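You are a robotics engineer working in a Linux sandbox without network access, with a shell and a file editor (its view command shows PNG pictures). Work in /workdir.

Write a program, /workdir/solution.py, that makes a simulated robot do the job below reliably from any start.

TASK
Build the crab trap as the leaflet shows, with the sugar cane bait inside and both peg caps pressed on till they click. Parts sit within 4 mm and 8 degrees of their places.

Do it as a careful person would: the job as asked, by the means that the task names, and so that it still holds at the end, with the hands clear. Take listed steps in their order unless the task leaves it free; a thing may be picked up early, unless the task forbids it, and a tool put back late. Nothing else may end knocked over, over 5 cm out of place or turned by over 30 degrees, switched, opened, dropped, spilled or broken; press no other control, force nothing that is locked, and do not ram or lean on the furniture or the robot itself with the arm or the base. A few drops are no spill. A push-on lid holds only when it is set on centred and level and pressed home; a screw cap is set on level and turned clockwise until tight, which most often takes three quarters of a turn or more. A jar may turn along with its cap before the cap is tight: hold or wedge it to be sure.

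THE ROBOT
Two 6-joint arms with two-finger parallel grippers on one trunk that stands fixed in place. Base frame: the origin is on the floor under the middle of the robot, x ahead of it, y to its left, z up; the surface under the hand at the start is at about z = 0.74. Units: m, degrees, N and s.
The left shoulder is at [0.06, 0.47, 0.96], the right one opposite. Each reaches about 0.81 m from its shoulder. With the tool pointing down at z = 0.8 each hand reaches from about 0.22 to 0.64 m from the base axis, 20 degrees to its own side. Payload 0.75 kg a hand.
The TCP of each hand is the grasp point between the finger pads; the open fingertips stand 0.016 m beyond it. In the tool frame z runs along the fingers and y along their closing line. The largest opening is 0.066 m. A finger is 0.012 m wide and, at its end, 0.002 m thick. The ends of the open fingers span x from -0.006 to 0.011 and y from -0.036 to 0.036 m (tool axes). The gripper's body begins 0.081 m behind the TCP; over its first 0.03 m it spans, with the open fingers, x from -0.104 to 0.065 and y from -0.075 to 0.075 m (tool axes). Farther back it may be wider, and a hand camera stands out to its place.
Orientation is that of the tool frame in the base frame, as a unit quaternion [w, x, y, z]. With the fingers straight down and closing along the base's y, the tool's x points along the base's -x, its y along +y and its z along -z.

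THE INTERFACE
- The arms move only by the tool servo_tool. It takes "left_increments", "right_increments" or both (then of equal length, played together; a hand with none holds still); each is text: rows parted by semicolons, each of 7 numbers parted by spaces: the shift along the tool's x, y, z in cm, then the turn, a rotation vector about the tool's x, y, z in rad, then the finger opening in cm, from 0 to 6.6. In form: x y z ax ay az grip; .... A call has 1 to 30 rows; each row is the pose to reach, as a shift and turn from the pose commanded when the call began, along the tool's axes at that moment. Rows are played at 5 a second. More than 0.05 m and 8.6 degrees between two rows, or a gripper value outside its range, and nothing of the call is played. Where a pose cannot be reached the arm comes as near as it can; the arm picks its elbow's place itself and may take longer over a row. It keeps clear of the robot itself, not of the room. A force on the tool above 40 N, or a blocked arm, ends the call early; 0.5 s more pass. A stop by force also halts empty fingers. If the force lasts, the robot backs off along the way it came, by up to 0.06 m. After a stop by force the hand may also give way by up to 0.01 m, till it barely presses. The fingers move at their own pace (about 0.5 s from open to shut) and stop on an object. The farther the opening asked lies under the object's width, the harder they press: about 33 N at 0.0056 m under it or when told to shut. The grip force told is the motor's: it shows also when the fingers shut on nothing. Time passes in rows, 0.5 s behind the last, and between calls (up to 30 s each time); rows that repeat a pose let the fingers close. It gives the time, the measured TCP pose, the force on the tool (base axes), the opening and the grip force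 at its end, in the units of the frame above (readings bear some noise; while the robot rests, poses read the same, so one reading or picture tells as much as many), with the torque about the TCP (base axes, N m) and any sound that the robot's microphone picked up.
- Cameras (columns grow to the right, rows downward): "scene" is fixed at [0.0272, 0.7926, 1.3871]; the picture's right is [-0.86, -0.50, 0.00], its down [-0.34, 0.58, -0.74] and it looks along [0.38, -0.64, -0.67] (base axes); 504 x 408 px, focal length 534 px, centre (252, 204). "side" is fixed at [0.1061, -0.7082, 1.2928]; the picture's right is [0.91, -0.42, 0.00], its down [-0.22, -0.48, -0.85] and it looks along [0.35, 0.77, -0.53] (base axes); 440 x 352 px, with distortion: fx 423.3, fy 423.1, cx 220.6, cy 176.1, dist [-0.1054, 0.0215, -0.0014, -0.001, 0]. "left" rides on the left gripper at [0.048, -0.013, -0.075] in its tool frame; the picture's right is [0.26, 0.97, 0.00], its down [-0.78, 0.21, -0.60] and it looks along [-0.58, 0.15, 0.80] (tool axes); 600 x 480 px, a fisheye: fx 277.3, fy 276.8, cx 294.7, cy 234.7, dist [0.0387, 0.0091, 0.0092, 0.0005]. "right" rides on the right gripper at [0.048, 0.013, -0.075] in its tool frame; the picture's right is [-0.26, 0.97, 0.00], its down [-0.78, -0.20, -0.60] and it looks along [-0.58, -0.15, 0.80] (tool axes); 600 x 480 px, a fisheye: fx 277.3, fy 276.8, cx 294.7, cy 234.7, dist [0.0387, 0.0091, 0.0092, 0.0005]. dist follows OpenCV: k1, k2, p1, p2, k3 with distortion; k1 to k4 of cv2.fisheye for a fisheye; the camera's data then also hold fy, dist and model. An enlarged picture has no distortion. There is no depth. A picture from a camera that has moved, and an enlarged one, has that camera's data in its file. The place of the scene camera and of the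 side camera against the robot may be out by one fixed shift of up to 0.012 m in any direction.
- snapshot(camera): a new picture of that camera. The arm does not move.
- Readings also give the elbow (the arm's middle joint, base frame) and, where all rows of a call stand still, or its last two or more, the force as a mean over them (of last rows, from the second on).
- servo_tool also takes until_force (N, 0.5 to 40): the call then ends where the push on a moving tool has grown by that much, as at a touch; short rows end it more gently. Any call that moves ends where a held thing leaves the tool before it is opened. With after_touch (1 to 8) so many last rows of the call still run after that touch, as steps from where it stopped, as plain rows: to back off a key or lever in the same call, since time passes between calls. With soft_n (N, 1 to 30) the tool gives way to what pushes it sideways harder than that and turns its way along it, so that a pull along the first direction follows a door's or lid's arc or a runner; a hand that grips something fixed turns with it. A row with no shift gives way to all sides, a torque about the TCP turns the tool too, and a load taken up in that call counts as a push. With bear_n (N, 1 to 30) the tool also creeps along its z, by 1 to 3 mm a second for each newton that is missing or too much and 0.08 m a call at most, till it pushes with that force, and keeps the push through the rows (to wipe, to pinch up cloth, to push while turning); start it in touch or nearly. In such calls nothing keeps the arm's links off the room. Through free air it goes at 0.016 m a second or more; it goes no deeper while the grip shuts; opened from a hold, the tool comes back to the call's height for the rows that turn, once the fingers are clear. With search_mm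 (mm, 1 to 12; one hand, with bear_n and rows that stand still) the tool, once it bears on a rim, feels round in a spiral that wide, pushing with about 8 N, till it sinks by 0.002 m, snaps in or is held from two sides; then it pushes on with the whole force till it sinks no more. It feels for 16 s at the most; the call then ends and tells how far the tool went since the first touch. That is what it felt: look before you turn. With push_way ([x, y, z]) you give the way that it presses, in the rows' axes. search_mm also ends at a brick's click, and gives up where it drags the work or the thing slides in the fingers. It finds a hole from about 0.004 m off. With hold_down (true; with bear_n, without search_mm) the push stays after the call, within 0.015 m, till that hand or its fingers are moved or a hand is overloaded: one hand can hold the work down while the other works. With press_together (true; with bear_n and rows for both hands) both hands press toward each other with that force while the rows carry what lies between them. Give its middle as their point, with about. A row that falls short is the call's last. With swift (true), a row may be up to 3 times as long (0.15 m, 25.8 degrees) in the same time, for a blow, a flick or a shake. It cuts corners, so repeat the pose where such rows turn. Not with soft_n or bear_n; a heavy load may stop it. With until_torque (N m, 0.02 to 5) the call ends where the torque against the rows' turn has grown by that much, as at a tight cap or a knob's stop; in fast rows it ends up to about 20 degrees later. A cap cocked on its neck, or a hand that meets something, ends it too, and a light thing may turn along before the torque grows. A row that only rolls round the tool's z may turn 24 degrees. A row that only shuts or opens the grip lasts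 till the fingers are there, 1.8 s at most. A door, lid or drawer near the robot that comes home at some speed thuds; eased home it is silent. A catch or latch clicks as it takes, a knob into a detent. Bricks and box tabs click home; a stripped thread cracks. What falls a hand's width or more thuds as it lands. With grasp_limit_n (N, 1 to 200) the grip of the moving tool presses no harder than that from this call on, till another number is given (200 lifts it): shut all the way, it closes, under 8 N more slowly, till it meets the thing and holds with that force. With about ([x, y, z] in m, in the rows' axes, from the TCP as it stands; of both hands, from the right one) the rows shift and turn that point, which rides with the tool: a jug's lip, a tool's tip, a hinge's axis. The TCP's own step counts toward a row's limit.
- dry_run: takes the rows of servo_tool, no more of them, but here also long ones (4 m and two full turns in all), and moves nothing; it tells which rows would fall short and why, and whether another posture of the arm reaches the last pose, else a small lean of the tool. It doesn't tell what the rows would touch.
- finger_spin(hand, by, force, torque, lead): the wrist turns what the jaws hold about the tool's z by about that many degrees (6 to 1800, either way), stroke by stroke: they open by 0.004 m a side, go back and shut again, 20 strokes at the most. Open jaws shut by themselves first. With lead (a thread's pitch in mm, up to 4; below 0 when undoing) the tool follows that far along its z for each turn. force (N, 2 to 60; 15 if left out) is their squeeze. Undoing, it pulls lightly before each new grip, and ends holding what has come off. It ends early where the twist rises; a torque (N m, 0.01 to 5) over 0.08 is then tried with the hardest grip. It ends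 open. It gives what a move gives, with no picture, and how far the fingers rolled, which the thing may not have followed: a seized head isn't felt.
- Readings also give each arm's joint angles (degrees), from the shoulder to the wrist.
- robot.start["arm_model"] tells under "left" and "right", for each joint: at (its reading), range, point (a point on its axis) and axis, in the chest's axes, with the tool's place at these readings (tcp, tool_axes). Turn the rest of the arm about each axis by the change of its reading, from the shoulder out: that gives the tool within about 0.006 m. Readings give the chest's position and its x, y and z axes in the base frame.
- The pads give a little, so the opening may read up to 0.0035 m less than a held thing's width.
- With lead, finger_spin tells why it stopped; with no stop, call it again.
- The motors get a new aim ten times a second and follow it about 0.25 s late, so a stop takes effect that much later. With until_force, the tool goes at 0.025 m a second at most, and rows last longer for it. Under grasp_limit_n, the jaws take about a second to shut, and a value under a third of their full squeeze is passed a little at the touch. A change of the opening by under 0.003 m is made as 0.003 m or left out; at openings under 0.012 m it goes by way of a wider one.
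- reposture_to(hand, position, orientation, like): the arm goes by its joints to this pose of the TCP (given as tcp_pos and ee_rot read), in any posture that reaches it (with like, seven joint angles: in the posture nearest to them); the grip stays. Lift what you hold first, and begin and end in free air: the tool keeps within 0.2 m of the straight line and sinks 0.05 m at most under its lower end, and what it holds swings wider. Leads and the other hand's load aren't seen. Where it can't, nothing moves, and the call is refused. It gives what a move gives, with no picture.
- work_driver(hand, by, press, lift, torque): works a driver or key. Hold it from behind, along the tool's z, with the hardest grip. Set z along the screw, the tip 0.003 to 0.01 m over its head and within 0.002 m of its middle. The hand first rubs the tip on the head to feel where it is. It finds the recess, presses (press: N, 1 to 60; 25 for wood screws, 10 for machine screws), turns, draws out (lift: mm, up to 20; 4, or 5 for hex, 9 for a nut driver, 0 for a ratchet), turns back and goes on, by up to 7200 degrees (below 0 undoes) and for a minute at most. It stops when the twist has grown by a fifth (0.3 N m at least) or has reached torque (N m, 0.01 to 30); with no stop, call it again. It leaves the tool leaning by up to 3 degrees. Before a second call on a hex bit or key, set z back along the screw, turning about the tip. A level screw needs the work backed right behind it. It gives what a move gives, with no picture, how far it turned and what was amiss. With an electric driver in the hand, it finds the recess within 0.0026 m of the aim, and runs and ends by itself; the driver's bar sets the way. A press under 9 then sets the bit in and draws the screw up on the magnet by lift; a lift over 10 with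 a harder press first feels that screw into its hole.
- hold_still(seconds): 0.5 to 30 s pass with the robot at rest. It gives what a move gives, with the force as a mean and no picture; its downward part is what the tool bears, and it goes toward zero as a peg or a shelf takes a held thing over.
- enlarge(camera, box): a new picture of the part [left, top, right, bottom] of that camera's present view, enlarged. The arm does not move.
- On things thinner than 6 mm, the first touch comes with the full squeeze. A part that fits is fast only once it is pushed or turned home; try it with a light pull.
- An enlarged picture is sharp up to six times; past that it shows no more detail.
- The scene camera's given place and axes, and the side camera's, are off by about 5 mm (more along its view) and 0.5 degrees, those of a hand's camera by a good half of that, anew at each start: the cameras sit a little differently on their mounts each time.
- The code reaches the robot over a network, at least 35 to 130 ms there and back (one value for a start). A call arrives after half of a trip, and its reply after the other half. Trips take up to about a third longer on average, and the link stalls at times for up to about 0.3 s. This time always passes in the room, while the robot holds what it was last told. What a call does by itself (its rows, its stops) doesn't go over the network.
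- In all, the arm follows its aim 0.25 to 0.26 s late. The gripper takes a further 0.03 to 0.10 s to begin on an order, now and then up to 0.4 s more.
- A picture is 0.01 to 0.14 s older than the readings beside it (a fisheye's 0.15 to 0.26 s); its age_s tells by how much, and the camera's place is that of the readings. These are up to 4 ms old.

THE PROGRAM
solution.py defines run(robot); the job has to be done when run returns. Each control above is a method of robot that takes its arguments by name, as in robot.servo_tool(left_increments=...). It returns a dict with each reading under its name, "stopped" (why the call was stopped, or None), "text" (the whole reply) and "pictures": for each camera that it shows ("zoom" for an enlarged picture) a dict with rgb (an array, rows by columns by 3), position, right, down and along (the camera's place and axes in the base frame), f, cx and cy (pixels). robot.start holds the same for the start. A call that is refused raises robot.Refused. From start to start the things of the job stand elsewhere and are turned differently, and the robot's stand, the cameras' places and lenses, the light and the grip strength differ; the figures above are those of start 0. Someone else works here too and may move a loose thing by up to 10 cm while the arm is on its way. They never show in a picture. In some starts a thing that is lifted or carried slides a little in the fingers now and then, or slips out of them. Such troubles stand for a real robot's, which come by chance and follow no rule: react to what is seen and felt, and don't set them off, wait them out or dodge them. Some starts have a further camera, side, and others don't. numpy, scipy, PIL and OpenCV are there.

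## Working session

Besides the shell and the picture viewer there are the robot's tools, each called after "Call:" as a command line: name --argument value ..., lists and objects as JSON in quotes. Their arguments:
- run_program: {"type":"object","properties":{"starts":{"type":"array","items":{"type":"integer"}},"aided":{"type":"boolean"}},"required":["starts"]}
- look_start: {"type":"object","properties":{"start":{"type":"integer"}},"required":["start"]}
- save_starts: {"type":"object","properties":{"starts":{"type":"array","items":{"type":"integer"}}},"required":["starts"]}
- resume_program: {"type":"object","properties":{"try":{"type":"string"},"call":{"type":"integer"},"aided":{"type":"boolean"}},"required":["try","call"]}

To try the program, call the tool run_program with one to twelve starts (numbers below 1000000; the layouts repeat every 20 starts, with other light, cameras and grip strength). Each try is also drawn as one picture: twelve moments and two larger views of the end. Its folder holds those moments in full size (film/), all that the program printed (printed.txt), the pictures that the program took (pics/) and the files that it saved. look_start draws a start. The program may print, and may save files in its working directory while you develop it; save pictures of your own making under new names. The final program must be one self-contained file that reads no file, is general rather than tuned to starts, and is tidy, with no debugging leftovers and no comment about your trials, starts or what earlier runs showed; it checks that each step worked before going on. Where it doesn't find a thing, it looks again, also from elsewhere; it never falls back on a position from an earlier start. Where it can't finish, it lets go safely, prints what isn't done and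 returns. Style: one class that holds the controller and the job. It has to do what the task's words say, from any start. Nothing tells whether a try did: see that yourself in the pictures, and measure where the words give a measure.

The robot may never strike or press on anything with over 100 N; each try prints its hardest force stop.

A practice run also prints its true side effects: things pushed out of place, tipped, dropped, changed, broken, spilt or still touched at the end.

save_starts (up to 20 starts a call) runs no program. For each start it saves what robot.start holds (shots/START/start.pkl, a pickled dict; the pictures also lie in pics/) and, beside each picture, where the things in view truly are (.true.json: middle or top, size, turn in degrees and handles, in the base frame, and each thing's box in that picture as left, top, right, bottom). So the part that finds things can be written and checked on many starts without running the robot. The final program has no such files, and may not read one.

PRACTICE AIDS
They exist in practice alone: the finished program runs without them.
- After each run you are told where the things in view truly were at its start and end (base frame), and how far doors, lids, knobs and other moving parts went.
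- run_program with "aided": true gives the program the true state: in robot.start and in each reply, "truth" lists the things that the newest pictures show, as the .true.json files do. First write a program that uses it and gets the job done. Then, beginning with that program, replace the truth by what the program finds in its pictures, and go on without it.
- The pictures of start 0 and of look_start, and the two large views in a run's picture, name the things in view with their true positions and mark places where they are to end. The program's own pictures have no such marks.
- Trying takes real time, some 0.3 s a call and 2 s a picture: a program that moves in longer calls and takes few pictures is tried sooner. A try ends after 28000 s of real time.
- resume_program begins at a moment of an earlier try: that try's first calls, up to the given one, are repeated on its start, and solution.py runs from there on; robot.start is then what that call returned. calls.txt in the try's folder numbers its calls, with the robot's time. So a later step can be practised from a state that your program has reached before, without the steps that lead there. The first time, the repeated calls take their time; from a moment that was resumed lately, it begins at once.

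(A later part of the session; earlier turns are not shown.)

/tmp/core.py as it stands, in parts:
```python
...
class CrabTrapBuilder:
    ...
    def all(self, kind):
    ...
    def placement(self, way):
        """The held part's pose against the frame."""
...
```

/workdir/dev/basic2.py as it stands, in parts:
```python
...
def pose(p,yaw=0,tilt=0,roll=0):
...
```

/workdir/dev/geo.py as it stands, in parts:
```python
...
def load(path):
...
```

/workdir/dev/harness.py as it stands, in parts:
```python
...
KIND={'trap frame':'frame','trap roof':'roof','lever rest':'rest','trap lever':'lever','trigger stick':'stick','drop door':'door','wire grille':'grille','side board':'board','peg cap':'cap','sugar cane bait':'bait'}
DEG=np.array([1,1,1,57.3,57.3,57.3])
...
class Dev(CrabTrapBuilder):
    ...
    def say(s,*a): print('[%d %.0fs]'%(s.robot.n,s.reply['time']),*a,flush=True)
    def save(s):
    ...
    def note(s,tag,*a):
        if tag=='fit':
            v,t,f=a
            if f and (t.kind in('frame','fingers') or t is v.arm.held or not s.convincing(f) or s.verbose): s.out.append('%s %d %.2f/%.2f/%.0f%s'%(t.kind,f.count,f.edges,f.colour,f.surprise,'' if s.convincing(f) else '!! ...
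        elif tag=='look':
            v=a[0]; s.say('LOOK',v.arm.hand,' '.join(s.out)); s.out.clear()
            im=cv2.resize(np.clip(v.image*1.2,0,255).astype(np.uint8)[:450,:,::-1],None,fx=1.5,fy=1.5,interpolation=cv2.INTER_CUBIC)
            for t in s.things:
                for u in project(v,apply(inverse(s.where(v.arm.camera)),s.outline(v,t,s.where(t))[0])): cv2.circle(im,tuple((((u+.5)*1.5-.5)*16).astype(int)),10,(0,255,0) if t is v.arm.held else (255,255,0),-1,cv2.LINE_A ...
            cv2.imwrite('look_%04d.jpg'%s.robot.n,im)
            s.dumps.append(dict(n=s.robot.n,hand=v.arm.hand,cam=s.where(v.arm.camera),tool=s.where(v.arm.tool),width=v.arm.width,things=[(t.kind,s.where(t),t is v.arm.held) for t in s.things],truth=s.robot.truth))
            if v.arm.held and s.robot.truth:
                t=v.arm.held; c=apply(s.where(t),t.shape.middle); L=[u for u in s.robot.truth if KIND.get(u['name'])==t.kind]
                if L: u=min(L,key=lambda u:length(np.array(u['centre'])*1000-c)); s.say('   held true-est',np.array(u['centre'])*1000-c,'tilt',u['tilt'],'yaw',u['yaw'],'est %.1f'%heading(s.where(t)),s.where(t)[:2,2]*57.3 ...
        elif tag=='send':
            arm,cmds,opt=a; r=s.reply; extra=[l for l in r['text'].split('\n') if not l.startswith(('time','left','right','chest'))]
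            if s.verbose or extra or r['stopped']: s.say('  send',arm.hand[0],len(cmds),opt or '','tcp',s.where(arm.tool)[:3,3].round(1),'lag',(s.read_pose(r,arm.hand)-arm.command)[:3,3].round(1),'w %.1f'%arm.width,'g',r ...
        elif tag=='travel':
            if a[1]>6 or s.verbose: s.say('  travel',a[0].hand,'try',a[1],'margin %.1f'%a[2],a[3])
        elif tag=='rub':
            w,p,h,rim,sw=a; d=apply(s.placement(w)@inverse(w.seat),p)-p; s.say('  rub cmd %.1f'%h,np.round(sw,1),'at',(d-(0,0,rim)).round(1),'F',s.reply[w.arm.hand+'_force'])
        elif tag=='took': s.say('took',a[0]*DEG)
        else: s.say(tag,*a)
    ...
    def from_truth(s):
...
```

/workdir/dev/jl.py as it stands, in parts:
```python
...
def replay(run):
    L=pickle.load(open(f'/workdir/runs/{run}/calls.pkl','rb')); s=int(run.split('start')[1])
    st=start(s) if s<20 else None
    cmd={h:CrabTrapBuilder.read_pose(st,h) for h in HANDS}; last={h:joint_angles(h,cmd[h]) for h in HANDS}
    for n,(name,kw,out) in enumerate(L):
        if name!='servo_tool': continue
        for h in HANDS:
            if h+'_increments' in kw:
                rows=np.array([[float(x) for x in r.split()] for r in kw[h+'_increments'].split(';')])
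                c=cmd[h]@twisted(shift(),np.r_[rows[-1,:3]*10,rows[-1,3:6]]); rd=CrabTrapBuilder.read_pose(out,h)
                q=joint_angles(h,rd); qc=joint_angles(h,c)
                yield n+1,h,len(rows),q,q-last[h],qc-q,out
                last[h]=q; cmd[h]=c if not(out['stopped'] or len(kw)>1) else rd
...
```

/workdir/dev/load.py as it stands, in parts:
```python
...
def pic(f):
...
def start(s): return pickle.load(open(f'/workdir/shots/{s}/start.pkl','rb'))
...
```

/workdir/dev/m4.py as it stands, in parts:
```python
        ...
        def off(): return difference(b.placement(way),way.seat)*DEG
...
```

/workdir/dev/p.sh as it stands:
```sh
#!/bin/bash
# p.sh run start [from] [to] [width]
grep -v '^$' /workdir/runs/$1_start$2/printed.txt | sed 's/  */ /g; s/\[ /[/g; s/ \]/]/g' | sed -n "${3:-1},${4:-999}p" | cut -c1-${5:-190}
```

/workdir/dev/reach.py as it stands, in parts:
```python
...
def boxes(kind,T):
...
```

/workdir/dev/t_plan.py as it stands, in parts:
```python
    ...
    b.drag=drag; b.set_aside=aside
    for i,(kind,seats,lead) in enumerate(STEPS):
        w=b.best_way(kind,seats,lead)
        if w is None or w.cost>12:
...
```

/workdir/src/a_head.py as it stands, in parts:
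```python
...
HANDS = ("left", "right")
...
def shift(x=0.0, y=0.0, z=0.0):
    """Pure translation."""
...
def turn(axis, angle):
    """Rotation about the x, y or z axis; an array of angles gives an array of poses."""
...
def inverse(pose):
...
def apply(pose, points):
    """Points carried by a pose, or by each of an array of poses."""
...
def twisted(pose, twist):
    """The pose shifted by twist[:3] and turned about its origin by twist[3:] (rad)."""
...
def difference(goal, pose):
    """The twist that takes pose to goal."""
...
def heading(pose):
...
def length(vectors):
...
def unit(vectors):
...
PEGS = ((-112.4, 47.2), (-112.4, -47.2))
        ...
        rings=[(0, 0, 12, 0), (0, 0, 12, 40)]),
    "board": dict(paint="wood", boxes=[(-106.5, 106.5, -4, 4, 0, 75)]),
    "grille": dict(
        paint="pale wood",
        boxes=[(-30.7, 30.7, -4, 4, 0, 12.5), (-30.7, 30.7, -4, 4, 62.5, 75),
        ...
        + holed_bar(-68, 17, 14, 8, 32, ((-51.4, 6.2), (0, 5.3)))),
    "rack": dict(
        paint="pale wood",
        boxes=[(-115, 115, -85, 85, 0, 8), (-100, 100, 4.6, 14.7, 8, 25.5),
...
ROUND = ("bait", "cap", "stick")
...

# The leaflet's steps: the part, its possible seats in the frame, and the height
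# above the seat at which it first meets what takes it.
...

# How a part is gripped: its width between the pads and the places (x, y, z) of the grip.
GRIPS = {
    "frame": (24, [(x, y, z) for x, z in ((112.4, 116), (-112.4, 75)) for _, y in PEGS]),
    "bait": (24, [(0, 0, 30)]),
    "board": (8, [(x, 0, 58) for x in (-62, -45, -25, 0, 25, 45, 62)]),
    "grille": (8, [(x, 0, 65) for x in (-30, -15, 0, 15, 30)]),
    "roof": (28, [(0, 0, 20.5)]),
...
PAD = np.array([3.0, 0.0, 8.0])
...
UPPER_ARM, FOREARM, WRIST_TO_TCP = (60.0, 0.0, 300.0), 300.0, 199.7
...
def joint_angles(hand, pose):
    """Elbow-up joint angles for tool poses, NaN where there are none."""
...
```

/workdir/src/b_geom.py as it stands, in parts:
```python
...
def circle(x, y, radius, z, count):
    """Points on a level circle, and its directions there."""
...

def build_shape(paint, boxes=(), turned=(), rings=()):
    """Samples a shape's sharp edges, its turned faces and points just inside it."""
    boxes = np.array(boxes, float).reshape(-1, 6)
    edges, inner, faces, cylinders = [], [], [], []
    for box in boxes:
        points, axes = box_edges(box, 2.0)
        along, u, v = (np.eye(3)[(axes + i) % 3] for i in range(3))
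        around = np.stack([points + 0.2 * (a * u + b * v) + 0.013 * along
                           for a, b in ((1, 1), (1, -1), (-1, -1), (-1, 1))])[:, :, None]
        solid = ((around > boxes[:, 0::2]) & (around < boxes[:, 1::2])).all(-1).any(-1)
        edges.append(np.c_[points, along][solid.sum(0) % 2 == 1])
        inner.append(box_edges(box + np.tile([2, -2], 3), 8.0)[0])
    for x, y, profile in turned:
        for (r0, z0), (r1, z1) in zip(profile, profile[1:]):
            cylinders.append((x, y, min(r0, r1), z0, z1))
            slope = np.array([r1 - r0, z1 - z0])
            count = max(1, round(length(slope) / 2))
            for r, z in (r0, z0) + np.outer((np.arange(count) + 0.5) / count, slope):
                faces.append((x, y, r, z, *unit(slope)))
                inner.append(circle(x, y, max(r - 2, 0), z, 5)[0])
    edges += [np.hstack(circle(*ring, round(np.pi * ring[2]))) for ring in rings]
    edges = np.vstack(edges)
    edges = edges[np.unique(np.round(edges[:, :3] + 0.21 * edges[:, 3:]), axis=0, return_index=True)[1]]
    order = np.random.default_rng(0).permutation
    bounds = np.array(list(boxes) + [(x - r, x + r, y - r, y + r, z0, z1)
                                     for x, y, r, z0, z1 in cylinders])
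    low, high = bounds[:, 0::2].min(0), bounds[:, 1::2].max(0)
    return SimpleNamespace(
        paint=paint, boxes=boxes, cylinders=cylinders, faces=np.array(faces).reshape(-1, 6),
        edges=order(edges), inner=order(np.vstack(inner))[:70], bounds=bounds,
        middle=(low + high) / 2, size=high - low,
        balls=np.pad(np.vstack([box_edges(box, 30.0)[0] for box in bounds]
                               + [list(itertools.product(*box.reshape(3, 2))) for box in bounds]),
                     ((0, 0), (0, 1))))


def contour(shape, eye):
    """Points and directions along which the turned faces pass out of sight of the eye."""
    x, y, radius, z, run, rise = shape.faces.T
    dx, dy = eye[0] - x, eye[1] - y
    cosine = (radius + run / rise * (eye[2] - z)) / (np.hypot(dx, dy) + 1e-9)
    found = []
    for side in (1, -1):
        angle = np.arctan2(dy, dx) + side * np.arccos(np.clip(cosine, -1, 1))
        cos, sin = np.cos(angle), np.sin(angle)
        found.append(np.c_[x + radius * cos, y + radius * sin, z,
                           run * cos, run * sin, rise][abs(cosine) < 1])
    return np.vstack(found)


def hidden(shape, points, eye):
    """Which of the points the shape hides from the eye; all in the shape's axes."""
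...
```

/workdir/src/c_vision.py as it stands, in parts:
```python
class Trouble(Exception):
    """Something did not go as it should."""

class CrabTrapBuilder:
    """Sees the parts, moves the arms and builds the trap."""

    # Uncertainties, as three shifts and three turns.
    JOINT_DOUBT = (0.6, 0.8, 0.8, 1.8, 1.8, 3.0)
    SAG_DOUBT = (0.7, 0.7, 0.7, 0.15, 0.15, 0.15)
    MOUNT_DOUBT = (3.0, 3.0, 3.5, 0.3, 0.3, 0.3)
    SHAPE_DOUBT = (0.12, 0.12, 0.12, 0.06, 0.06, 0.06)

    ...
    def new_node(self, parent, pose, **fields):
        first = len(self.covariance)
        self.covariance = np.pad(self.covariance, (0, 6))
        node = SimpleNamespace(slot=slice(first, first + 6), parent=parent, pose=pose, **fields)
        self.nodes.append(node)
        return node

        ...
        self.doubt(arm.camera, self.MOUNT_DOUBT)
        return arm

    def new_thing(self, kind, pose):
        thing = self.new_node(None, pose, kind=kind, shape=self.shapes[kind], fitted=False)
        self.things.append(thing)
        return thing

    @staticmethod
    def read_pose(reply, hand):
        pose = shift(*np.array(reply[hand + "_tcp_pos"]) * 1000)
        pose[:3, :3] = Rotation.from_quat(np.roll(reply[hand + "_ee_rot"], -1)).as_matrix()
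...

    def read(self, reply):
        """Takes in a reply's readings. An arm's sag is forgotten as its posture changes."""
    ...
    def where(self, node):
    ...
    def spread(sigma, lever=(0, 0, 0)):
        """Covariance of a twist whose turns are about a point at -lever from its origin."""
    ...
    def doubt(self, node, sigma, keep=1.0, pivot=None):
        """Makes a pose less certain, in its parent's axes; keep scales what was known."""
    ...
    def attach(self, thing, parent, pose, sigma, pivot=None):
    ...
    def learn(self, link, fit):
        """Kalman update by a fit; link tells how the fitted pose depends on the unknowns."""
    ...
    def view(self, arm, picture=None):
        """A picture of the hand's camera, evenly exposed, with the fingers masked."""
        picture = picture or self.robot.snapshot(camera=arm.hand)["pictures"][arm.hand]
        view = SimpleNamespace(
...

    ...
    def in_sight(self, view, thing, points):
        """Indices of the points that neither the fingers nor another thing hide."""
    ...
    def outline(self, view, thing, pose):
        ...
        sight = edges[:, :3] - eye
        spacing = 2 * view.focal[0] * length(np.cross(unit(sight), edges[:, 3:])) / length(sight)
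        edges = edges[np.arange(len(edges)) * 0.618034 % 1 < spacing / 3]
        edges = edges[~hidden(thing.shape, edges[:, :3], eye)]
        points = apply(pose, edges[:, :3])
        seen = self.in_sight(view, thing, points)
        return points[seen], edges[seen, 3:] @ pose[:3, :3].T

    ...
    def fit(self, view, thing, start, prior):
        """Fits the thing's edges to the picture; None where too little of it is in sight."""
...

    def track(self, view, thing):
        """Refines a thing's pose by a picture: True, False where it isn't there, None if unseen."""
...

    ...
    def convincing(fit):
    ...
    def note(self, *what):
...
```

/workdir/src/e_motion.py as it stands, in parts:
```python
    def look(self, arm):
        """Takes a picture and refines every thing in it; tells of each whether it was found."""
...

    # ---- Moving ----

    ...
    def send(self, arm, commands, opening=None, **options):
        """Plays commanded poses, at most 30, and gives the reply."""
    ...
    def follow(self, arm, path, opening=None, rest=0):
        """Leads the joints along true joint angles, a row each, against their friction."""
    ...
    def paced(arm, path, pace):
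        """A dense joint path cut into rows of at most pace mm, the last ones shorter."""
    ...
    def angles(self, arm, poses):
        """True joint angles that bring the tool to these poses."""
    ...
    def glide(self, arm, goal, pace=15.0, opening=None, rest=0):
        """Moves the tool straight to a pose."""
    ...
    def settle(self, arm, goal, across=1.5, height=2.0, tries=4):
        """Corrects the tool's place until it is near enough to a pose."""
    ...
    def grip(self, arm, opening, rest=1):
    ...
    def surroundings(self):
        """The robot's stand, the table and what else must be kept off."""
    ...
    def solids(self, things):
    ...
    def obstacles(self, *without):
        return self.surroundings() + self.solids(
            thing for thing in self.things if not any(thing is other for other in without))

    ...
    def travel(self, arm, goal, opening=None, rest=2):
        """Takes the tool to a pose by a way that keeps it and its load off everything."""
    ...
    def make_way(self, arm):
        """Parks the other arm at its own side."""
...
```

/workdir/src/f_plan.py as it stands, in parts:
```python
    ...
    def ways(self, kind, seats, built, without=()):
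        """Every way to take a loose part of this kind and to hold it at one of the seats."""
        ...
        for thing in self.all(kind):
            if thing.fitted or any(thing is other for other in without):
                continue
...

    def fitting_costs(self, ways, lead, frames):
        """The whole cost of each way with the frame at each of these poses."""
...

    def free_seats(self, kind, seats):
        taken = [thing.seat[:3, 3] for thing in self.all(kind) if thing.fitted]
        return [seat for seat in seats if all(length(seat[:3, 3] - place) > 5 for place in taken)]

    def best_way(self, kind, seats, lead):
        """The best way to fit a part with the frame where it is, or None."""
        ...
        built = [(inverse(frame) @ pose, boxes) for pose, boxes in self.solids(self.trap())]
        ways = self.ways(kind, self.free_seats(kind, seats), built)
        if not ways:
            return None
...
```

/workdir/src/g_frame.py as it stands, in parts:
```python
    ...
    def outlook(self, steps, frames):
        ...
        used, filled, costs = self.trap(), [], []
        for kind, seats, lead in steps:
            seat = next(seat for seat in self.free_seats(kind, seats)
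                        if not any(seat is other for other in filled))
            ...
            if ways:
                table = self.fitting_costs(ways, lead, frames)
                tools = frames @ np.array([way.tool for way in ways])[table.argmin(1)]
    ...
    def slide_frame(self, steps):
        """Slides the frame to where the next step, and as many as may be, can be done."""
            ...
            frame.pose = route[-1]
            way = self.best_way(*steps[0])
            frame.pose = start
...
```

```bash
cd /workdir && dev/p.sh 014 0
```

```text
[0 0s] LOOK left fingers 224 0.78/1.00/1 frame 556 0.73/0.85/1
[0 0s] LOOK right fingers 224 0.79/1.00/7 frame 289 0.68/0.72/6
[0 0s] route 5 [353.1 -8.87] 2.9006636357883107
[5 12s] LOOK left frame 939 0.71/0.84/3
[7 14s] LOOK left frame 889 0.71/0.77/2
[14 24s] LOOK left frame 961 0.74/0.80/0
[14 24s] WAY board right 1.6008642552191432 [-1. 0. 0.09 -59.71 0. 1. -0. -47.2 -0.09 0. -1. 81.23]
[17 32s] LOOK right frame 464 0.76/0.98/4
[19 35s] LOOK right frame 293 0.77/1.00/2
[21 38s] took [-0.12 0. 1.03 0. -0.2 0.]
[23 40s] LOOK right frame 260 0.78/1.00/2 board 132 0.56/0.62/9
[23 40s] held true-est [1.51 0.83 1.17] tilt 0 yaw -90.0 est -89.6 [-0.65 0.] in hand [0.62 0.05 1.06 0.86 -0.12 -0.17]
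[25 45s] LOOK right frame 239 0.74/0.69/3 board 144 0.72/0.92/13
[25 45s] held true-est [0.83 0.14 1.3] tilt 0 yaw -176.0 est -176.1 [0.15 0.06] in hand [0.67 -0.08 2.08 0.51 0.03 -0.02]
[25 45s] off [-0.84 -1.36 136.18 -0.06 0.15 -0.12]
[28 47s] LOOK right frame 247 0.75/0.68/1 board 146 0.73/0.91/5
[28 47s] held true-est [0.8 0.7 2.] tilt 0 yaw -176.0 est -176.2 [0.23 -0.08] in hand [0.7 -0.14 2.47 0.37 0.08 0.04]
[28 47s] off [-1.72 -0.66 124.48 0.09 0.23 -0.13]
[30 50s] rub cmd 1.8 [0. 3.] at [-1.7 2.6 2.6] F [3.4, 4.2, 0.6]
[31 50s] rub cmd 0.6 [0. -3.] at [-3.7 -4.6 -1.6] F [1.2, 0.8, -2.2]
[32 51s] rub cmd -0.6 [0. 3.] at [-2.8 4.3 -0.2] F [-2.9, -3.4, -2.6]
[33 52s] rub cmd -1.8 [0. -3.] at [-2.4 -1.4 -0.9] F [0.0, 0.6, 1.9]
[34 53s] rub cmd -3.0 [0. 3.] at [-2.7 0.7 -6.5] F [-1.5, -2.6, 1.8]
[34 53s] GATE1 True
[35 53s] LOOK right frame 258 0.74/0.67/1 board 149 0.70/0.94/6
[35 53s] held true-est [0.71 0.36 2.18] tilt 0 yaw -176.0 est -176.2 [0.71 -0.09] in hand [0.3 -0.18 2.64 0.22 0.65 0.17]
[35 53s] off [-2.62 0.86 110.29 0.13 0.7 0.02]
[37 56s] LOOK right frame 244 0.74/0.69/1 board 145 0.73/0.92/5
[37 56s] held true-est [0.44 1.41 3.54] tilt 1 yaw -176.0 est -176.3 [0.43 0.07] in hand [0.11 -0.22 2.88 0.13 1.03 0.27]
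[37 56s] off [0.79 -0.53 84.93 -0.05 0.44 -0.17]
[39 59s] rub cmd 1.8 [0. 3.] at [1.1 2.5 1.7] F [0.1, 0.7, 2.0]
[40 59s] rub cmd 0.6 [0. -3.] at [0.4 -3.3 0.3] F [-2.9, -5.4, -0.7]
[41 60s] rub cmd -0.6 [0. 3.] at [1. 3.4 0.1] F [-0.8, -1.2, 1.9]
[42 61s] rub cmd -1.8 [0. -3.] at [0.1 -3.9 -1.7] F [0.2, 1.4, 1.3]
[43 62s] rub cmd -3.0 [0. 3.] at [0.8 1.6 -2.4] F [0.9, -0.2, 3.8]
[44 63s] rub cmd -4.2 [0. -3.] at [1.3 -1.1 -4.5] F [0.6, 4.1, 1.5]
[45 64s] rub cmd -5.4 [0. 3.] at [1.3 1. -5.8] F [1.3, 0.1, 2.6]
[45 64s] GATE2 True
[46 64s] LOOK right frame 236 0.70/0.72/2 board 144 0.74/0.94/3
[46 64s] held true-est [0.43 1.12 3.] tilt 0 yaw -176.0 est -176.6 [0.62 -0.21] in hand [-0.02 -0.27 3.24 0.03 1.47 0.29]
[46 64s] off [0.68 -0.22 69.47 0.24 0.6 -0.43]
[47 66s] off [0.49 -0.19 48.68 0.21 0.28 0.1] [1.8, 0.6, 1.9]
[48 67s] off [0.82 -0.62 25.37 0.12 -0.06 -0.05] [1.1, 0.2, 2.6]
[49 68s] off [0.12 0.56 4.76 0.03 0.08 0.01] [0.7, 0.9, 1.3]
[50 70s] off [-0.02 0.52 -0.9 0.04 0.09 0.03] [0.5, 0.6, 1.7]
[54 74s] LOOK right frame 500 0.75/0.78/1
[54 74s] off [0.33 0.14 -0.27 -0.15 0.11 -0.08]
[54 74s] WAY board right 2.230809844075004 [-1. 0. 0.09 -59.71 0. 1. 0. 47.2 -0.09 0. -1. 81.23]
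[56 79s] LOOK right frame 40 0.74/1.00/0
[58 81s] LOOK right 
[59 83s] took [-0.62 0. -1.21 -0. 0. 0.]
[61 85s] LOOK right board 161 0.71/1.00/4
[61 85s] held true-est [1.53 2.12 0.25] tilt 0 yaw -90.0 est -90.3 [-0.51 -0.17] in hand [-0.23 0.05 0.59 -0.64 0.04 0.01]
[63 91s] LOOK right frame 332 0.73/0.66/1 board 151 0.61/0.87/43!!
[63 91s] held true-est [-0.49 0.68 -4.29] tilt 4 yaw 4.0 est 4.2 [0.34 0.3] in hand [-0.23 0.05 0.59 -0.64 0.05 0.01]
[63 91s] off [-3.47 1.4 134.74 -0.28 0.36 0.19]
[66 93s] LOOK right frame 343 0.73/0.71/2 board 151 0.61/0.88/42!!
[66 93s] held true-est [-0.52 0.62 -4.03] tilt 4 yaw 4.0 est 4.1 [0.15 0.17] in hand [-0.23 0.05 0.59 -0.63 0.05 0.01]
[66 93s] off [-3.25 0.54 120.48 -0.16 0.16 0.05]
[68 95s] rub cmd -1.2 [0. 3.] at [-3.8 2.3 -3.3] F [6.3, 15.5, 0.0]
[69 96s] rub cmd -2.4 [0. -3.] at [-2.1 -0.5 -2.9] F [4.1, 10.7, -0.7]
[70 96s] rub cmd -3.6 [0. 3.] at [-3.2 2.8 -2.4] F [-3.6, -5.0, 0.4]
[71 97s] rub cmd -4.8 [0. -3.] at [-3.5 -2.7 -5.6] F [0.5, 1.3, 2.3]
[71 97s] GATE1 True
[72 97s] LOOK right frame 353 0.75/0.66/1 board 156 0.72/0.93/23
[72 97s] held true-est [0.72 0.65 0.] tilt 4 yaw 4.0 est 3.7 [4.21 1.17] in hand [-0.51 0.06 1.3 -0.15 4.29 0.25]
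[72 97s] off [-7.36 -2.82 106.56 -0.88 4.28 -0.43]
[74 100s] LOOK right frame 339 0.70/0.55/1 board 168 0.34/0.62/9!!
[74 100s] held true-est [-1.61 0.69 -9.72] tilt 9 yaw 4.0 est 4.3 [-0.36 -0.5] in hand [-0.5 0.06 1.3 -0.15 4.28 0.25]
[74 100s] off [2.22 0.36 92.16 0.47 -0.4 0.18]
[76 104s] rub cmd 9.8 [0. 3.] at [3.3 3.1 13.4] F [-2.9, -13.0, 1.7]
[77 104s] rub cmd 9.9 [0. -3.] at [3.2 1.7 13.2] F [4.5, 10.9, 8.4]
[78 105s] rub cmd 9.7 [0. 3.] at [3.4 2.7 12.8] F [4.6, 6.1, 11.7]
[79 106s] rub cmd 9.3 [0. -3.] at [2.2 -1.3 13.] F [-2.3, -10.7, 0.8]
[80 107s] rub cmd 9.5 [0. 3.] at [3.3 3.8 12.6] F [0.2, -0.7, 6.2]
[81 108s] rub cmd 9.1 [0. -3.] at [2.4 -1. 12.5] F [-2.5, -7.4, 3.2]
[82 108s] rub cmd 9.0 [0. 3.] at [2.8 2.6 12.] F [0.9, 1.2, 6.7]
[83 109s] rub cmd 8.5 [0. -3.] at [2.6 1.1 12.] F [2.4, 6.0, 6.4]
[84 110s] rub cmd 8.5 [0. 3.] at [2.7 1.7 11.9] F [0.6, -0.1, 6.8]
[85 111s] rub cmd 8.4 [0. -3.] at [2.8 1.2 11.6] F [3.0, 9.4, 8.0]
[86 112s] rub cmd 8.1 [0. 3.] at [2.7 2.4 11.7] F [-1.4, -1.9, 7.8]
[87 112s] rub cmd 8.2 [0. -3.] at [2.7 1.4 11.6] F [0.7, 4.6, 5.2]
[88 113s] rub cmd 8.1 [0. 3.] at [2.6 2.3 11.6] F [-2.7, -5.7, 5.9]
[89 114s] rub cmd 8.1 [0. -3.] at [2.5 1.2 11.5] F [-1.4, -1.2, 4.2]
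[90 115s] rub cmd 8.0 [0. 3.] at [2.4 2.4 11.3] F [-3.1, -9.1, 4.8]
[91 116s] rub cmd 7.8 [0. -3.] at [2. -0.4 11.5] F [-1.4, -3.1, 3.0]
[91 116s] GATE2 False
[92 116s] LOOK right frame 399 0.71/0.57/1 board 157 0.56/0.85/30
[92 116s] held true-est [0.08 -0.18 -2.01] tilt 13 yaw 4.0 est 4.4 [9.52 1.32] in hand [-0.54 0.15 2.18 0.27 13.92 0.2]
[92 116s] off [-8.04 -0.47 76.97 -0.62 9.64 0.33]
[92 116s] FAILED
```

```bash
cd /workdir && python3 - <<'E'
import re
p='src/b_geom.py'; s=open(p).read()
s=s.replace('''def build_shape(paint, boxes=(), turned=(), rings=()):
    """Samples a shape's sharp edges, its turned faces and points just inside it."""''','''def build_shape(paint, boxes=(), turned=(), rings=(), bevel=0.0):
    """Samples a shape's edges, its turned faces and points just inside it.

    An edge sample is a point, the edge's direction and the normals of the two faces there.
    """''')
s=s.replace('''        around = np.stack([points + 0.2 * (a * u + b * v) + 0.013 * along
                           for a, b in ((1, 1), (1, -1), (-1, -1), (-1, 1))])[:, :, None]
        solid = ((around > boxes[:, 0::2]) & (around < boxes[:, 1::2])).all(-1).any(-1)
        edges.append(np.c_[points, along][solid.sum(0) % 2 == 1])
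''','''        quarters = np.array([(1, 1), (1, -1), (-1, -1), (-1, 1)])
        around = np.stack([points + 0.2 * (a * u + b * v) + 0.013 * along
                           for a, b in quarters])[:, :, None]
        solid = ((around > boxes[:, 0::2]) & (around < boxes[:, 1::2])).all(-1).any(-1)
        out = -quarters[solid.argmax(0)] * (solid.sum(0) == 1)[:, None]
        edges.append(np.c_[points, along, out[:, :1] * u, out[:, 1:] * v][solid.sum(0) % 2 == 1])
''')
s=s.replace('''    edges += [np.hstack(circle(*ring, round(np.pi * ring[2]))) for ring in rings]
''','''    edges += [np.pad(np.hstack(circle(*ring, round(np.pi * ring[2]))), ((0, 0), (0, 6)))
              for ring in rings]
''')
s=s.replace("edges[:, :3] + 0.21 * edges[:, 3:])","edges[:, :3] + 0.21 * edges[:, 3:6])")
s=s.replace("paint=paint, boxes=boxes,","paint=paint, bevel=bevel, boxes=boxes,")
s=s.replace('''    return np.vstack(found)


def hidden(''','''    return np.pad(np.vstack(found), ((0, 0), (0, 6)))


def rounded(edges, bevel, eye):
    """Where the eye sees edge samples, given that the edges are rounded off."""
    points, along, first, second = np.split(edges, 4, axis=1)
    sight, corner = eye - points, first + second
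    grazing = unit(np.cross(along, sight))
    grazing *= np.sign((grazing * corner).sum(1))[:, None]
    both = ((sight * first).sum(1) > 0) & ((sight * second).sum(1) > 0)
    return points + bevel * (np.where(both[:, None], unit(corner), grazing) - corner)


def hidden(''')
open(p,'w').write(s)
p='src/c_vision.py'; s=open(p).read()
s=s.replace("np.cross(unit(sight), edges[:, 3:]))","np.cross(unit(sight), edges[:, 3:6]))")
s=s.replace('''        points = apply(pose, edges[:, :3])
        seen = self.in_sight(view, thing, points)
        return points[seen], edges[seen, 3:] @ pose[:3, :3].T''','''        points = apply(pose, rounded(edges, thing.shape.bevel, eye))
        seen = self.in_sight(view, thing, points)
        return points[seen], edges[seen, 3:6] @ pose[:3, :3].T''')
open(p,'w').write(s)
E
ls runs/014_start0/pics | head; cat > dev/replay.py <<'E'
from load import *
class R:
    def __init__(s,st): s.start=st
def looks(run):
    """yields (builder with the poses of the look, view, dump)"""
    D=pickle.load(open(f'/workdir/runs/{run}/looks.pkl','rb')); C=pickle.load(open(f'/workdir/runs/{run}/calls.pkl','rb'))
    files=sorted(f for f in glob.glob(f'/workdir/runs/{run}/pics/*.png') if f.endswith(('left.png','right.png')) and '/000_' not in f)
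    snaps=[i+1 for i,c in enumerate(C) if c[0]=='snapshot' and c[1]['camera'] in HANDS]
    b=CrabTrapBuilder(R(start(0)))
    for d in D:
        if d['n'] not in snaps: continue
        f=files[snaps.index(d['n'])]; a=b.arms[HANDS.index(d['hand'])]
        a.pose=d['tool']; a.tool.pose=shift(); a.camera.pose=inverse(d['tool'])@d['cam']; a.width=d['width']
        b.things=[SimpleNamespace(kind=k,parent=None,pose=T,shape=b.shapes[k],held=h,fitted=False) for k,T,h in d['things']]
        yield b,b.view(a,pic(f)),d
E
cat > dev/t_bevel.py <<'E'
from replay import *
import collections
res=collections.defaultdict(list); RS=(0,.5,1,1.5,2,2.5)
for run in sys.argv[1:]:
  for b,v,d in looks(run):
    eye=d['cam'][:3,3]
    for t in b.things:
        if t.kind in ROUND or length(apply(t.pose,t.shape.middle)-eye)>230: continue
        row=[]; keep=t.shape.bevel
        for r in RS:
            t.shape.bevel=r; b.search=lambda v,t,p,c:p
            f=b.fit(v,t,t.pose,b.spread((1,1,1.5,.3,.3,.3)))
            if f is None or f.count<60: break
            row.append(f.edges)
        t.shape.bevel=keep
        if len(row)==len(RS) and max(row)>.55: res[t.kind,t.held].append(row)
for k,v in res.items(): print(k,len(v),np.round(np.mean(v,0)*100,1))
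E
cd dev; time python3 t_bevel.py 014_start0 014_start4 014_start7 014_start13
```

```text
000_left.json
000_left.png
000_right.json
000_right.png
000_scene.json
000_scene.png
000_side.json
000_side.png
006_left.json
006_left.png
('frame', False) 28 [72.2 71.9 71.1 69.8 68.2 66.3]
('board', False) 23 [66.6 67.3 68.4 69.4 70.  70.5]
('door', False) 7 [74.4 74.  73.4 71.9 70.3 68.7]
('rack', False) 15 [74.  74.4 74.6 74.4 73.8 72.7]
('board', True) 29 [70.3 69.7 69.  68.1 67.  64.7]
('grille', False) 7 [68.1 69.9 70.3 69.4 66.4 62.1]
('lever', False) 1 [73.3 72.1 73.  73.4 73.7 73.6]
('tray', False) 2 [75.4 75.3 74.7 74.1 72.8 70.7]
('rest', False) 3 [74.5 73.5 71.5 69.2 66.3 64.2]
real	0m21.234s
user	0m20.880s
sys	0m0.496s
```

```bash
cd /workdir && cat > dev/t_bevel.py <<'E'
from replay import *
import collections
res=collections.defaultdict(list); RS=(0,.5,1,1.5,2,2.5)
for run in sys.argv[1:]:
  for b,v,d in looks(run):
    eye=d['cam'][:3,3]
    for t in b.things:
        if t.kind in ROUND or length(apply(t.pose,t.shape.middle)-eye)>230: continue
        L=[u for u in d['truth'] if KIND.get(u['name'])==t.kind]
        if not L: continue
        c=apply(t.pose,t.shape.middle); u=min(L,key=lambda u:length(np.array(u['centre'])*1000-c)); tc=np.array(u['centre'])*1000
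        if length(tc-c)>6 or u['tilt']>1: continue
        row=[]; keep=t.shape.bevel
        for r in RS:
            t.shape.bevel=r; b.search=lambda v,t,p,c:p
            P=t.pose
            for it in range(3):
                f=b.fit(v,t,P,b.spread((2,2,3,.3,.3,.3)))
                if f is None or f.count<60: break
                P=f.pose
            if f is None or f.count<60: break
            row.append((f.edges*100,(tc-apply(P,t.shape.middle))[2]))
        t.shape.bevel=keep
        if len(row)==len(RS) and max(row)[0]>55: res[t.kind,t.held].append(row)
for k,v in res.items(): print(k,len(v),np.round(np.mean(v,0).T,1).tolist())
E
cd dev; time python3 t_bevel.py 014_start0 014_start4 014_start7 014_start13
```

```text
('frame', False) 28 [[72.2, 71.9, 71.1, 69.9, 68.3, 66.5], [-0.1, -0.3, -0.5, -0.7, -0.9, -1.2]]
('board', False) 22 [[69.3, 69.7, 71.4, 71.9, 74.0, 74.3], [1.7, 1.4, 1.3, 1.0, 1.0, 0.1]]
('door', False) 7 [[74.8, 74.6, 73.9, 72.6, 70.8, 69.0], [0.0, -0.3, -0.5, -0.7, -0.9, -1.0]]
('board', True) 23 [[70.8, 70.2, 70.8, 70.0, 71.4, 73.0], [2.0, 1.4, 0.9, -0.1, -1.0, -1.6]]
('grille', False) 7 [[70.3, 70.3, 70.9, 70.1, 68.1, 62.9], [2.2, 0.9, -0.7, -2.2, -4.0, -5.1]]
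('lever', False) 1 [[74.0, 72.6, 73.5, 73.6, 73.7, 73.7], [0.3, 1.4, 1.3, 0.5, -0.2, -1.1]]
('rest', False) 3 [[74.9, 73.9, 72.4, 70.7, 69.1, 69.3], [-1.7, -2.1, -2.4, -3.6, -5.1, -6.1]]
real	0m44.659s
user	0m44.591s
sys	0m0.308s
```

```bash
cd /workdir && python3 - <<'E'
p='src/a_head.py'; s=open(p).read()
s=s.replace('''dict(paint="wood", boxes=[(-106.5, 106.5, -4, 4, 0, 75)]),''','''dict(paint="wood", bevel=1.7, boxes=[(-106.5, 106.5, -4, 4, 0, 75)]),''')
s=s.replace('''    "grille": dict(
        paint="pale wood",''','''    "grille": dict(
        paint="pale wood", bevel=0.8,''')
s=s.replace('''    "rack": dict(
        paint="pale wood",''','''    "rack": dict(
        paint="pale wood", bevel=0.7,''')
a=s.index("# The leaflet's steps"); b=s.index("# How a part is gripped")
s=s[:a]+'''# The leaflet's steps, and each part's seats in the frame.
STEPS = ("bait", "board", "board", "grille", "roof", "cap", "cap", "door", "rest", "lever", "stick")
SEATS = {
    "bait": [shift(-64, 0, 15)],
    "board": [shift(0, y, 15) for _, y in PEGS],
    "grille": [shift(-112.4, 0, 15) @ turn("z", 90)],
    "roof": [shift(-13.4, 0, 91.2)],
    "cap": [shift(x, y, 100.8) for x, y in PEGS],
    "door": [shift(112.4, 0, 15) @ turn("z", 90)],
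    "rest": [shift(0, 0, 97.2)],
    "lever": [shift(31, 0, 142.5)],
    "stick": [shift(-62, 0, 55)],
}


def gate(rim, sways, x=0.0, pivot=None):
    """A narrow place on a part's way in.

    The part meets it with its point at x, at the height rim above the seat. It is felt for by
    these sways, which turn the part about its point at pivot where that is already held.
    """
    return SimpleNamespace(rim=rim, sways=sways, x=x, pivot=pivot)


def zigzag(across, along):
    """Sways to and fro across a slot, which spread out along it."""
    spread = np.repeat((0, 0, 0.5, -0.5, 1, -1, 0.7, -0.7), 2)
    return np.outer((-1) ** np.arange(16), across) + np.outer(spread, along)


def star(radius):
    """Sways that pass near the middle from all sides."""
    angle = np.radians(np.arange(18) * 160)
    return np.c_[np.cos(angle), np.sin(angle)] * np.linspace(0.4, 1, 18)[:, None] * radius


GATES = {
    "bait": [gate(22, star(4))],
    "board": [gate(117, zigzag((0, 3), (0, 0)), 106.5),
              gate(76.2, zigzag((0, 3), (0, 0)), -106.5, 106.5)],
    "grille": [gate(99, zigzag((0, 2), (0, 0))), gate(76.2, zigzag((3, 0), (0, 1.5)))],
    "roof": [gate(22.8, star(4.5), -99)],
    "cap": [gate(13.2, star(4))],
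    "door": [gate(117, zigzag((3, 0), (0, 2)))],
    "rest": [gate(20, star(4))],
    "lever": [gate(17.7, zigzag((0, 1.5), (1.5, 0)), -31)],
    "stick": [gate(99.5, star(0)), gate(62.2, star(1.5))],
}
# Shifts along the frame on the way in, as (heights, shifts): they keep a part's end off the posts.
DETOURS = {"board": ((60, 70, 99, 108), (0, 1.5, 1.5, -2.5)), "roof": ((32, 40), (0, -4))}

'''+s[b:]
open(p,'w').write(s)

p='src/c_vision.py'; s=open(p).read()
a=s.index("    def track("); b=s.index("    @staticmethod\n    def convincing")
s=s[:a]+'''    def slack(self, thing):
        """Covariance of a shift that a thing may have made unnoticed."""
        if thing.fitted:
            return self.spread((2, 2, 6, 2, 2, 2))
        if thing.parent:
            return self.spread((4, 0.1, 5, 0.3, 7, 0.3), thing.pose[:3, 3] - PAD)
        return self.spread((6, 6, 0, 0, 0, 4))

    def track(self, view, thing, thorough=False):
        """Refines a thing's pose by a picture: True, False where it isn't there, None if unseen."""
        link, pose = self.link(view, thing), self.where(thing)
        prior = link @ self.covariance @ link.T
        fit = self.fit(view, thing, pose, prior)
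        self.note("fit", view, thing, fit)
        if fit is None:
            return None
        if thorough and (fit.edges < 0.68 or fit.surprise > 15):
            own = link[:, thing.slot]
            wider = self.fit(view, thing, pose, prior + own @ self.slack(thing) @ own.T)
            self.note("wider", view, thing, wider)
            needed = max(0.55, fit.edges + 0.05 * self.convincing(fit))
            if wider and self.convincing(wider) and wider.edges > needed:
                self.covariance[thing.slot, thing.slot] += self.slack(thing)
                fit = wider
        if self.convincing(fit):
            self.learn(link, fit)
        return self.convincing(fit)

'''+s[b:]
open(p,'w').write(s)

p='src/e_motion.py'; s=open(p).read()
a=s.index("    def look("); b=s.index("    # ---- Moving")
s=s[:a]+'''    def look(self, arm, *sought):
        """Takes a picture and refines every thing in it; tells of the sought ones what it found."""
        view = self.view(arm)
        found = {thing: self.track(view, thing, thing in sought)
                 for thing in sorted(self.things, key=lambda thing: -length(thing.shape.size))}
        self.note("look", view)
        return [found[thing] for thing in sought]

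'''+s[b:]
s=s.replace('''        return self.surroundings() + self.solids(
            thing for thing in self.things if not any(thing is other for other in without))''','''        return self.surroundings() + self.solids(set(self.things) - set(without))''')
s=s.replace("self.solids(set(self.things) - set(without))","self.solids(t for t in self.things if t not in without)")
open(p,'w').write(s)

p='src/c_vision.py'; s=open(p).read()
s=s.replace('''class CrabTrapBuilder:''','''class Node(SimpleNamespace):
    """A pose in the tree of what is known; it equals only itself."""

    __eq__, __ne__, __hash__ = object.__eq__, object.__ne__, object.__hash__


class CrabTrapBuilder:''')
s=s.replace("node = SimpleNamespace(slot=","node = Node(slot=")
open(p,'w').write(s)

p='src/f_plan.py'; s=open(p).read()
s=s.replace("if thing.fitted or any(thing is other for other in without):","if thing.fitted or thing in without:")
s=s.replace('''    def free_seats(self, kind, seats):
        taken = [thing.seat[:3, 3] for thing in self.all(kind) if thing.fitted]
        return [seat for seat in seats if all(length(seat[:3, 3] - place) > 5 for place in taken)]

    def best_way(self, kind, seats, lead):''','''    def free_seats(self, kind):
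        taken = [thing.seat[:3, 3] for thing in self.all(kind) if thing.fitted]
        return [seat for seat in SEATS[kind]
                if all(length(seat[:3, 3] - place) > 5 for place in taken)]

    def best_way(self, kind):''')
s=s.replace('''        ways = self.ways(kind, self.free_seats(kind, seats), built)
''','''        ways, lead = self.ways(kind, self.free_seats(kind), built), GATES[kind][0].rim
''')
open(p,'w').write(s)
p='src/g_frame.py'; s=open(p).read()
s=s.replace('''        for kind, seats, lead in steps:
            seat = next(seat for seat in self.free_seats(kind, seats)''','''        for kind in steps:
            seat = next(seat for seat in self.free_seats(kind)''')
s=s.replace("self.fitting_costs(ways, lead, frames)","self.fitting_costs(ways, GATES[kind][0].rim, frames)")
s=s.replace("self.best_way(*steps[0])","self.best_way(steps[0])")
open(p,'w').write(s)
E
cat > src/h_hand.py <<'E'


    # ---- Handling ----

    def confirm(self, arm, thing):
        """Looks, and makes sure that the thing is where it is thought to be."""
        if not self.look(arm, thing)[0]:
            raise Trouble(f"the {thing.kind} is not where it was")

    def close_on(self, arm, thing, grip):
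        """Brings the open fingers round a thing and shuts them on it."""
        width, pose = GRIPS[thing.kind][0], self.where(thing) @ grip
        self.make_way(arm)
        self.travel(arm, shift(z=self.headroom(arm, pose, 55)) @ pose, width + 26)
        self.doubt(thing, (2, 2, 0, 0, 0, 1))
        self.confirm(arm, thing)
        self.glide(arm, self.where(thing) @ grip, 10, width + 18)
        self.confirm(arm, thing)
        self.settle(arm, self.where(thing) @ grip)
        self.grip(arm, 0, 3)
        if abs(arm.width - width) > 3:
            raise Trouble(f"the fingers did not shut on the {thing.kind}")

    def headroom(self, arm, pose, wanted):
        """How far, up to the wanted height, the tool can rise straight from a pose."""
        lifts = np.linspace(wanted, min(wanted, 10), 10)
        q = joint_angles(arm.hand, np.array([shift(z=lift) @ pose for lift in lifts]))
        return lifts[np.argmax(np.r_[q[:-1, 2] > 22, True])]

    def withdraw(self, arm, height):
        """Lifts the tool straight up."""
        pose = self.where(arm.tool)
        self.glide(arm, shift(z=self.headroom(arm, pose, height)) @ pose, 10, rest=2)

    def take(self, way):
        """Picks a part up. The pads centre it and square it up; the rest stays as it was seen."""
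        arm, thing = way.arm, way.thing
        self.close_on(arm, thing, way.grip)
        found = inverse(way.grip) @ inverse(self.where(thing)) @ self.where(arm.tool)
        twist = difference(inverse(shift(*-PAD) @ found @ shift(*PAD)), shift())
        self.note("took", twist)
        pose = twisted(shift(*PAD), twist * (1, 0, 1, 0, 1, 0)) @ shift(*-PAD) @ inverse(way.hold)
        arm.held = thing
        self.attach(thing, arm.tool, pose, (0.7, 0.15, 0.7, 0.4, 0.5, 0.3), PAD)
        self.withdraw(arm, 36)

    def let_go(self, arm, thing):
        """Takes the load off the tool and opens the fingers."""
        arm.slide = np.zeros(6)
        self.follow(arm, [arm.q + arm.offsets])
        self.grip(arm, GRIPS[thing.kind][0] + 12, 2)
        arm.held = None

    # ---- Fitting ----

    def offset(self, way, x=0.0):
        """How far the part's point at x is from where it belongs, in the frame's axes."""
        point = way.seat[:3, 3] + (x, 0, 0)
        placed = inverse(self.all("frame")[0].pose) @ self.where(way.thing)
        return apply(placed @ inverse(way.seat), point) - point

    def aim(self, way, height):
        """The tool's pose that holds the part on its way in, at this height above its seat."""
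        aside = np.interp(height, *DETOURS.get(way.thing.kind, ((0,), (0,))))
        frame = self.all("frame")[0].pose
        return frame @ shift(aside, 0, height) @ way.seat @ inverse(way.thing.pose)

    def swayed(self, way, height, gate, sway):
        """That pose with the part swung aside at a gate, by the wrist alone."""
        tool = self.aim(way, height)
        frame = self.all("frame")[0].pose @ shift(*way.seat[:3, 3] + (0, 0, height))
        wrist = apply(tool, (0, 0, -WRIST_TO_TCP))
        lever, sway = apply(frame, (gate.x, 0, 0)) - wrist, frame[:3, :2] @ sway
        axis = unit(apply(frame, (gate.pivot, 0, 0)) - wrist if gate.pivot else np.cross(lever, sway))
        angle = sway @ sway / (np.cross(axis, lever) @ sway + 1e-9)
        return twisted(shift(*wrist), np.r_[0, 0, 0, axis * angle]) @ shift(*-wrist) @ tool

    def rub(self, way, gate):
        """Lowers the part through a gate, lightly and from side to side, until the hand sinks."""
        height = min(self.offset(way, gate.x)[2], gate.rim + 3)
        for sway in gate.sways:
            now = self.offset(way, gate.x)[2]
            if now < gate.rim - 5:
                return
            height = max(height - 1.2, now - 3.5)
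            self.follow(way.arm, [self.angles(way.arm, self.swayed(way, height, gate, sway))])
            self.note("rub", way, gate, height - gate.rim, sway)

    def watch(self, way, touched):
        """Looks at the held part and the frame, which a touch may have shifted."""
        frame, share = self.all("frame")[0], 1.0 if touched else 0.2
        if way.arm.width < GRIPS[way.thing.kind][0] - 4:
            raise Trouble(f"the {way.thing.kind} slipped out of the fingers")
        self.doubt(way.thing, share * np.array((0.3, 0.05, 0.3, 0.1, 2, 0.1)), pivot=PAD)
        self.doubt(frame, share * np.array((1, 1, 0, 0, 0, 0.5)))
        self.look(way.arm, way.thing, frame)
        self.note("off", way)

    def passed(self, way, gate):
        x, y, z = self.offset(way, gate.x)
        return z < gate.rim - 3 and abs(x) < 5 and abs(y) < 3

    def lower(self, way, height, pace):
        """Lowers the part along its way in."""
        now = self.offset(way)[2]
        heights = np.linspace(now, height, 12)[1:]
        poses = np.array([self.where(way.arm.tool)] + [self.aim(way, h) for h in heights])
        self.follow(way.arm, self.paced(way.arm, self.angles(way.arm, poses), pace))

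    def thread(self, way):
        """Leads the held part through its gates, with a look before and after each."""
        arm, gates, touched = way.arm, GATES[way.thing.kind], False
        self.travel(arm, self.aim(way, gates[0].rim + 22))
        for _ in range(14):
            self.watch(way, touched)
            gate = next((gate for gate in gates if not self.passed(way, gate)), None)
            if gate is None:
                return
            gap = self.offset(way, gate.x)[2] - gate.rim
            touched = 2 < gap < 14 and not touched
            if touched:
                self.lower(way, gate.rim + 4, 2)
                self.settle(arm, self.aim(way, gate.rim + 4), 0.8)
                self.rub(way, gate)
                continue
            if gap < 6:
                self.withdraw(arm, 7 - gap)
            self.lower(way, gate.rim + 9, 4)
        raise Trouble(f"the {way.thing.kind} does not go in")

    def sink(self, way):
        """Lowers a threaded part until it is seated."""
        for _ in range(12):
            now = self.offset(way)[2]
            if now < 0.8:
                return
            self.lower(way, max(now - 24, -1.5), 4)
            self.note("off", way)
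            if self.offset(way)[2] > now - 1:
                return

    def press(self, way):
        """Presses a cap down until it clicks."""
        arm = way.arm
        down = inverse(self.where(arm.tool))[:3, :3] @ (0, 0, -1)
        reply = self.send(arm, [arm.command] * 10, bear_n=30, push_way=down.tolist())
        self.note("off", way)
        return "click" in reply["text"]

    def fit_part(self, way):
        arm, thing, frame = way.arm, way.thing, self.all("frame")[0]
        self.take(way)
        self.thread(way)
        self.sink(way)
        if thing.kind == "cap":
            self.press(way)
        self.watch(way, True)
        self.let_go(arm, thing)
        thing.fitted, thing.seat = True, way.seat
        self.attach(thing, frame, way.seat, (0.7, 0.7, 1.5, 0.5, 0.5, 0.5))
        self.doubt(frame, (1, 1, 0, 0, 0, 0.5))
        self.withdraw(arm, 60)
        self.look(arm, frame, thing)
        self.note("off", way)
E
python3 - <<'E'
p='/workdir/dev/harness.py'; s=open(p).read()
s=s.replace("""            w,p,h,rim,sw=a; d=apply(s.placement(w)@inverse(w.seat),p)-p; s.say('  rub cmd %.1f'%h,np.round(sw,1),'at',(d-(0,0,rim)).round(1),'F',s.reply[w.arm.hand+'_force'])""",
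"""            w,g,h,sw=a; s.say('  rub cmd %.1f'%h,np.round(sw,1),'at',(s.offset(w,g.x)-(0,0,g.rim)).round(1),'F',s.reply[w.arm.hand+'_force'])
        elif tag=='off':
            w=a[0]; s.say('  off',(difference(inverse(s.all('frame')[0].pose)@s.where(w.thing),w.seat)*DEG).round(1),'F',s.reply[w.arm.hand+'_force'])
        elif tag=='wider':
            v,t,f=a
            if f: s.out.append('(wider %s %d %.2f/%.2f/%.0f)'%(t.kind,f.count,f.edges,f.colour,f.surprise))""")
s=s.replace("""s.say('   held true-est',np.array(u['centre'])*1000-c,'tilt',u['tilt'],'yaw',u['yaw'],'est %.1f'%heading(s.where(t)),s.where(t)[:2,2]*57.3,'in hand',difference(shift(*-PAD)@t.pose@inverse(s.hold0)@shift(*PAD),shift())*DEG)""",
"""fr=s.all('frame')[0]; L=[w for w in s.robot.truth if w['name']=='trap frame']; fe=(np.array(L[0]['centre'])*1000-apply(fr.pose,fr.shape.middle)) if L else np.zeros(3); s.say('   err',(fr.pose[:3,:3].T@(np.array(u['centre'])*1000-c-fe)).round(1),'tilt',u['tilt'],'inhand',(difference(shift(*-PAD)@t.pose@inverse(s.hold0)@shift(*PAD),shift())*DEG).round(1))""")
s=s.replace("s.say('took',a[0]*DEG)","s.say('took',(a[0]*DEG).round(1))")
open(p,'w').write(s)
E
cat > dev/m5.py <<'E'
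def main(b):
    b.from_truth(); frame=b.all('frame')[0]; b.set_aside=lambda *a:None
    b.slide_frame(STEPS)
    for i,kind in enumerate(STEPS):
        way=b.best_way(kind)
        if way is None or way.cost>12: b.slide_frame(STEPS[i:]); way=b.best_way(kind)
        b.say('WAY',kind,way.arm.hand,'%.1f'%way.cost,way.tool[:3].ravel())
        b.save()
        b.fit_part(way)
E
sed -i 's/for i,(kind,seats,lead) in enumerate(STEPS)/for i,kind in enumerate(STEPS)/; s/best_way(kind,seats,lead)/best_way(kind)/g' dev/t_plan.py
dev/mk.sh dev/m5.py; cd dev; python3 t_plan.py 0 4 5 7
```

```text
1502 solution.py
0 3s bai l1.1 boa r1.5B boa r2.1B gri r0.9 roo l2.5 cap l2.9 cap l3.5 DRAG(l 11->[330.  40.] -61) doo r3.5 res l0.8 lev l1.5 sti l2.3
4 3s bai l1.0 boa l3.5B DRAG(r 21->[240. -53.] -91) boa r1.6A gri r1.3 roo l1.5 cap l3.4 cap l4.0 doo r3.6 res l3.7 lev l1.7 sti l2.3
5 3s bai l0.9 boa r1.5A DRAG(l 7->[339. -24.] -68) boa r1.6A gri r2.2 roo l1.4 cap l2.9 cap l3.0 doo r3.6 res l0.7 lev l1.5 sti l2.3
7 4s bai l0.9 boa r1.1A boa r3.6A DRAG(l 8->[339. -21.] -64) gri r1.9 roo l1.5 cap l3.2 cap l3.0 doo r3.6 DRAG(r 6->[351.  -9.] -104) res r1.5 lev l1.6 sti l2.5
```

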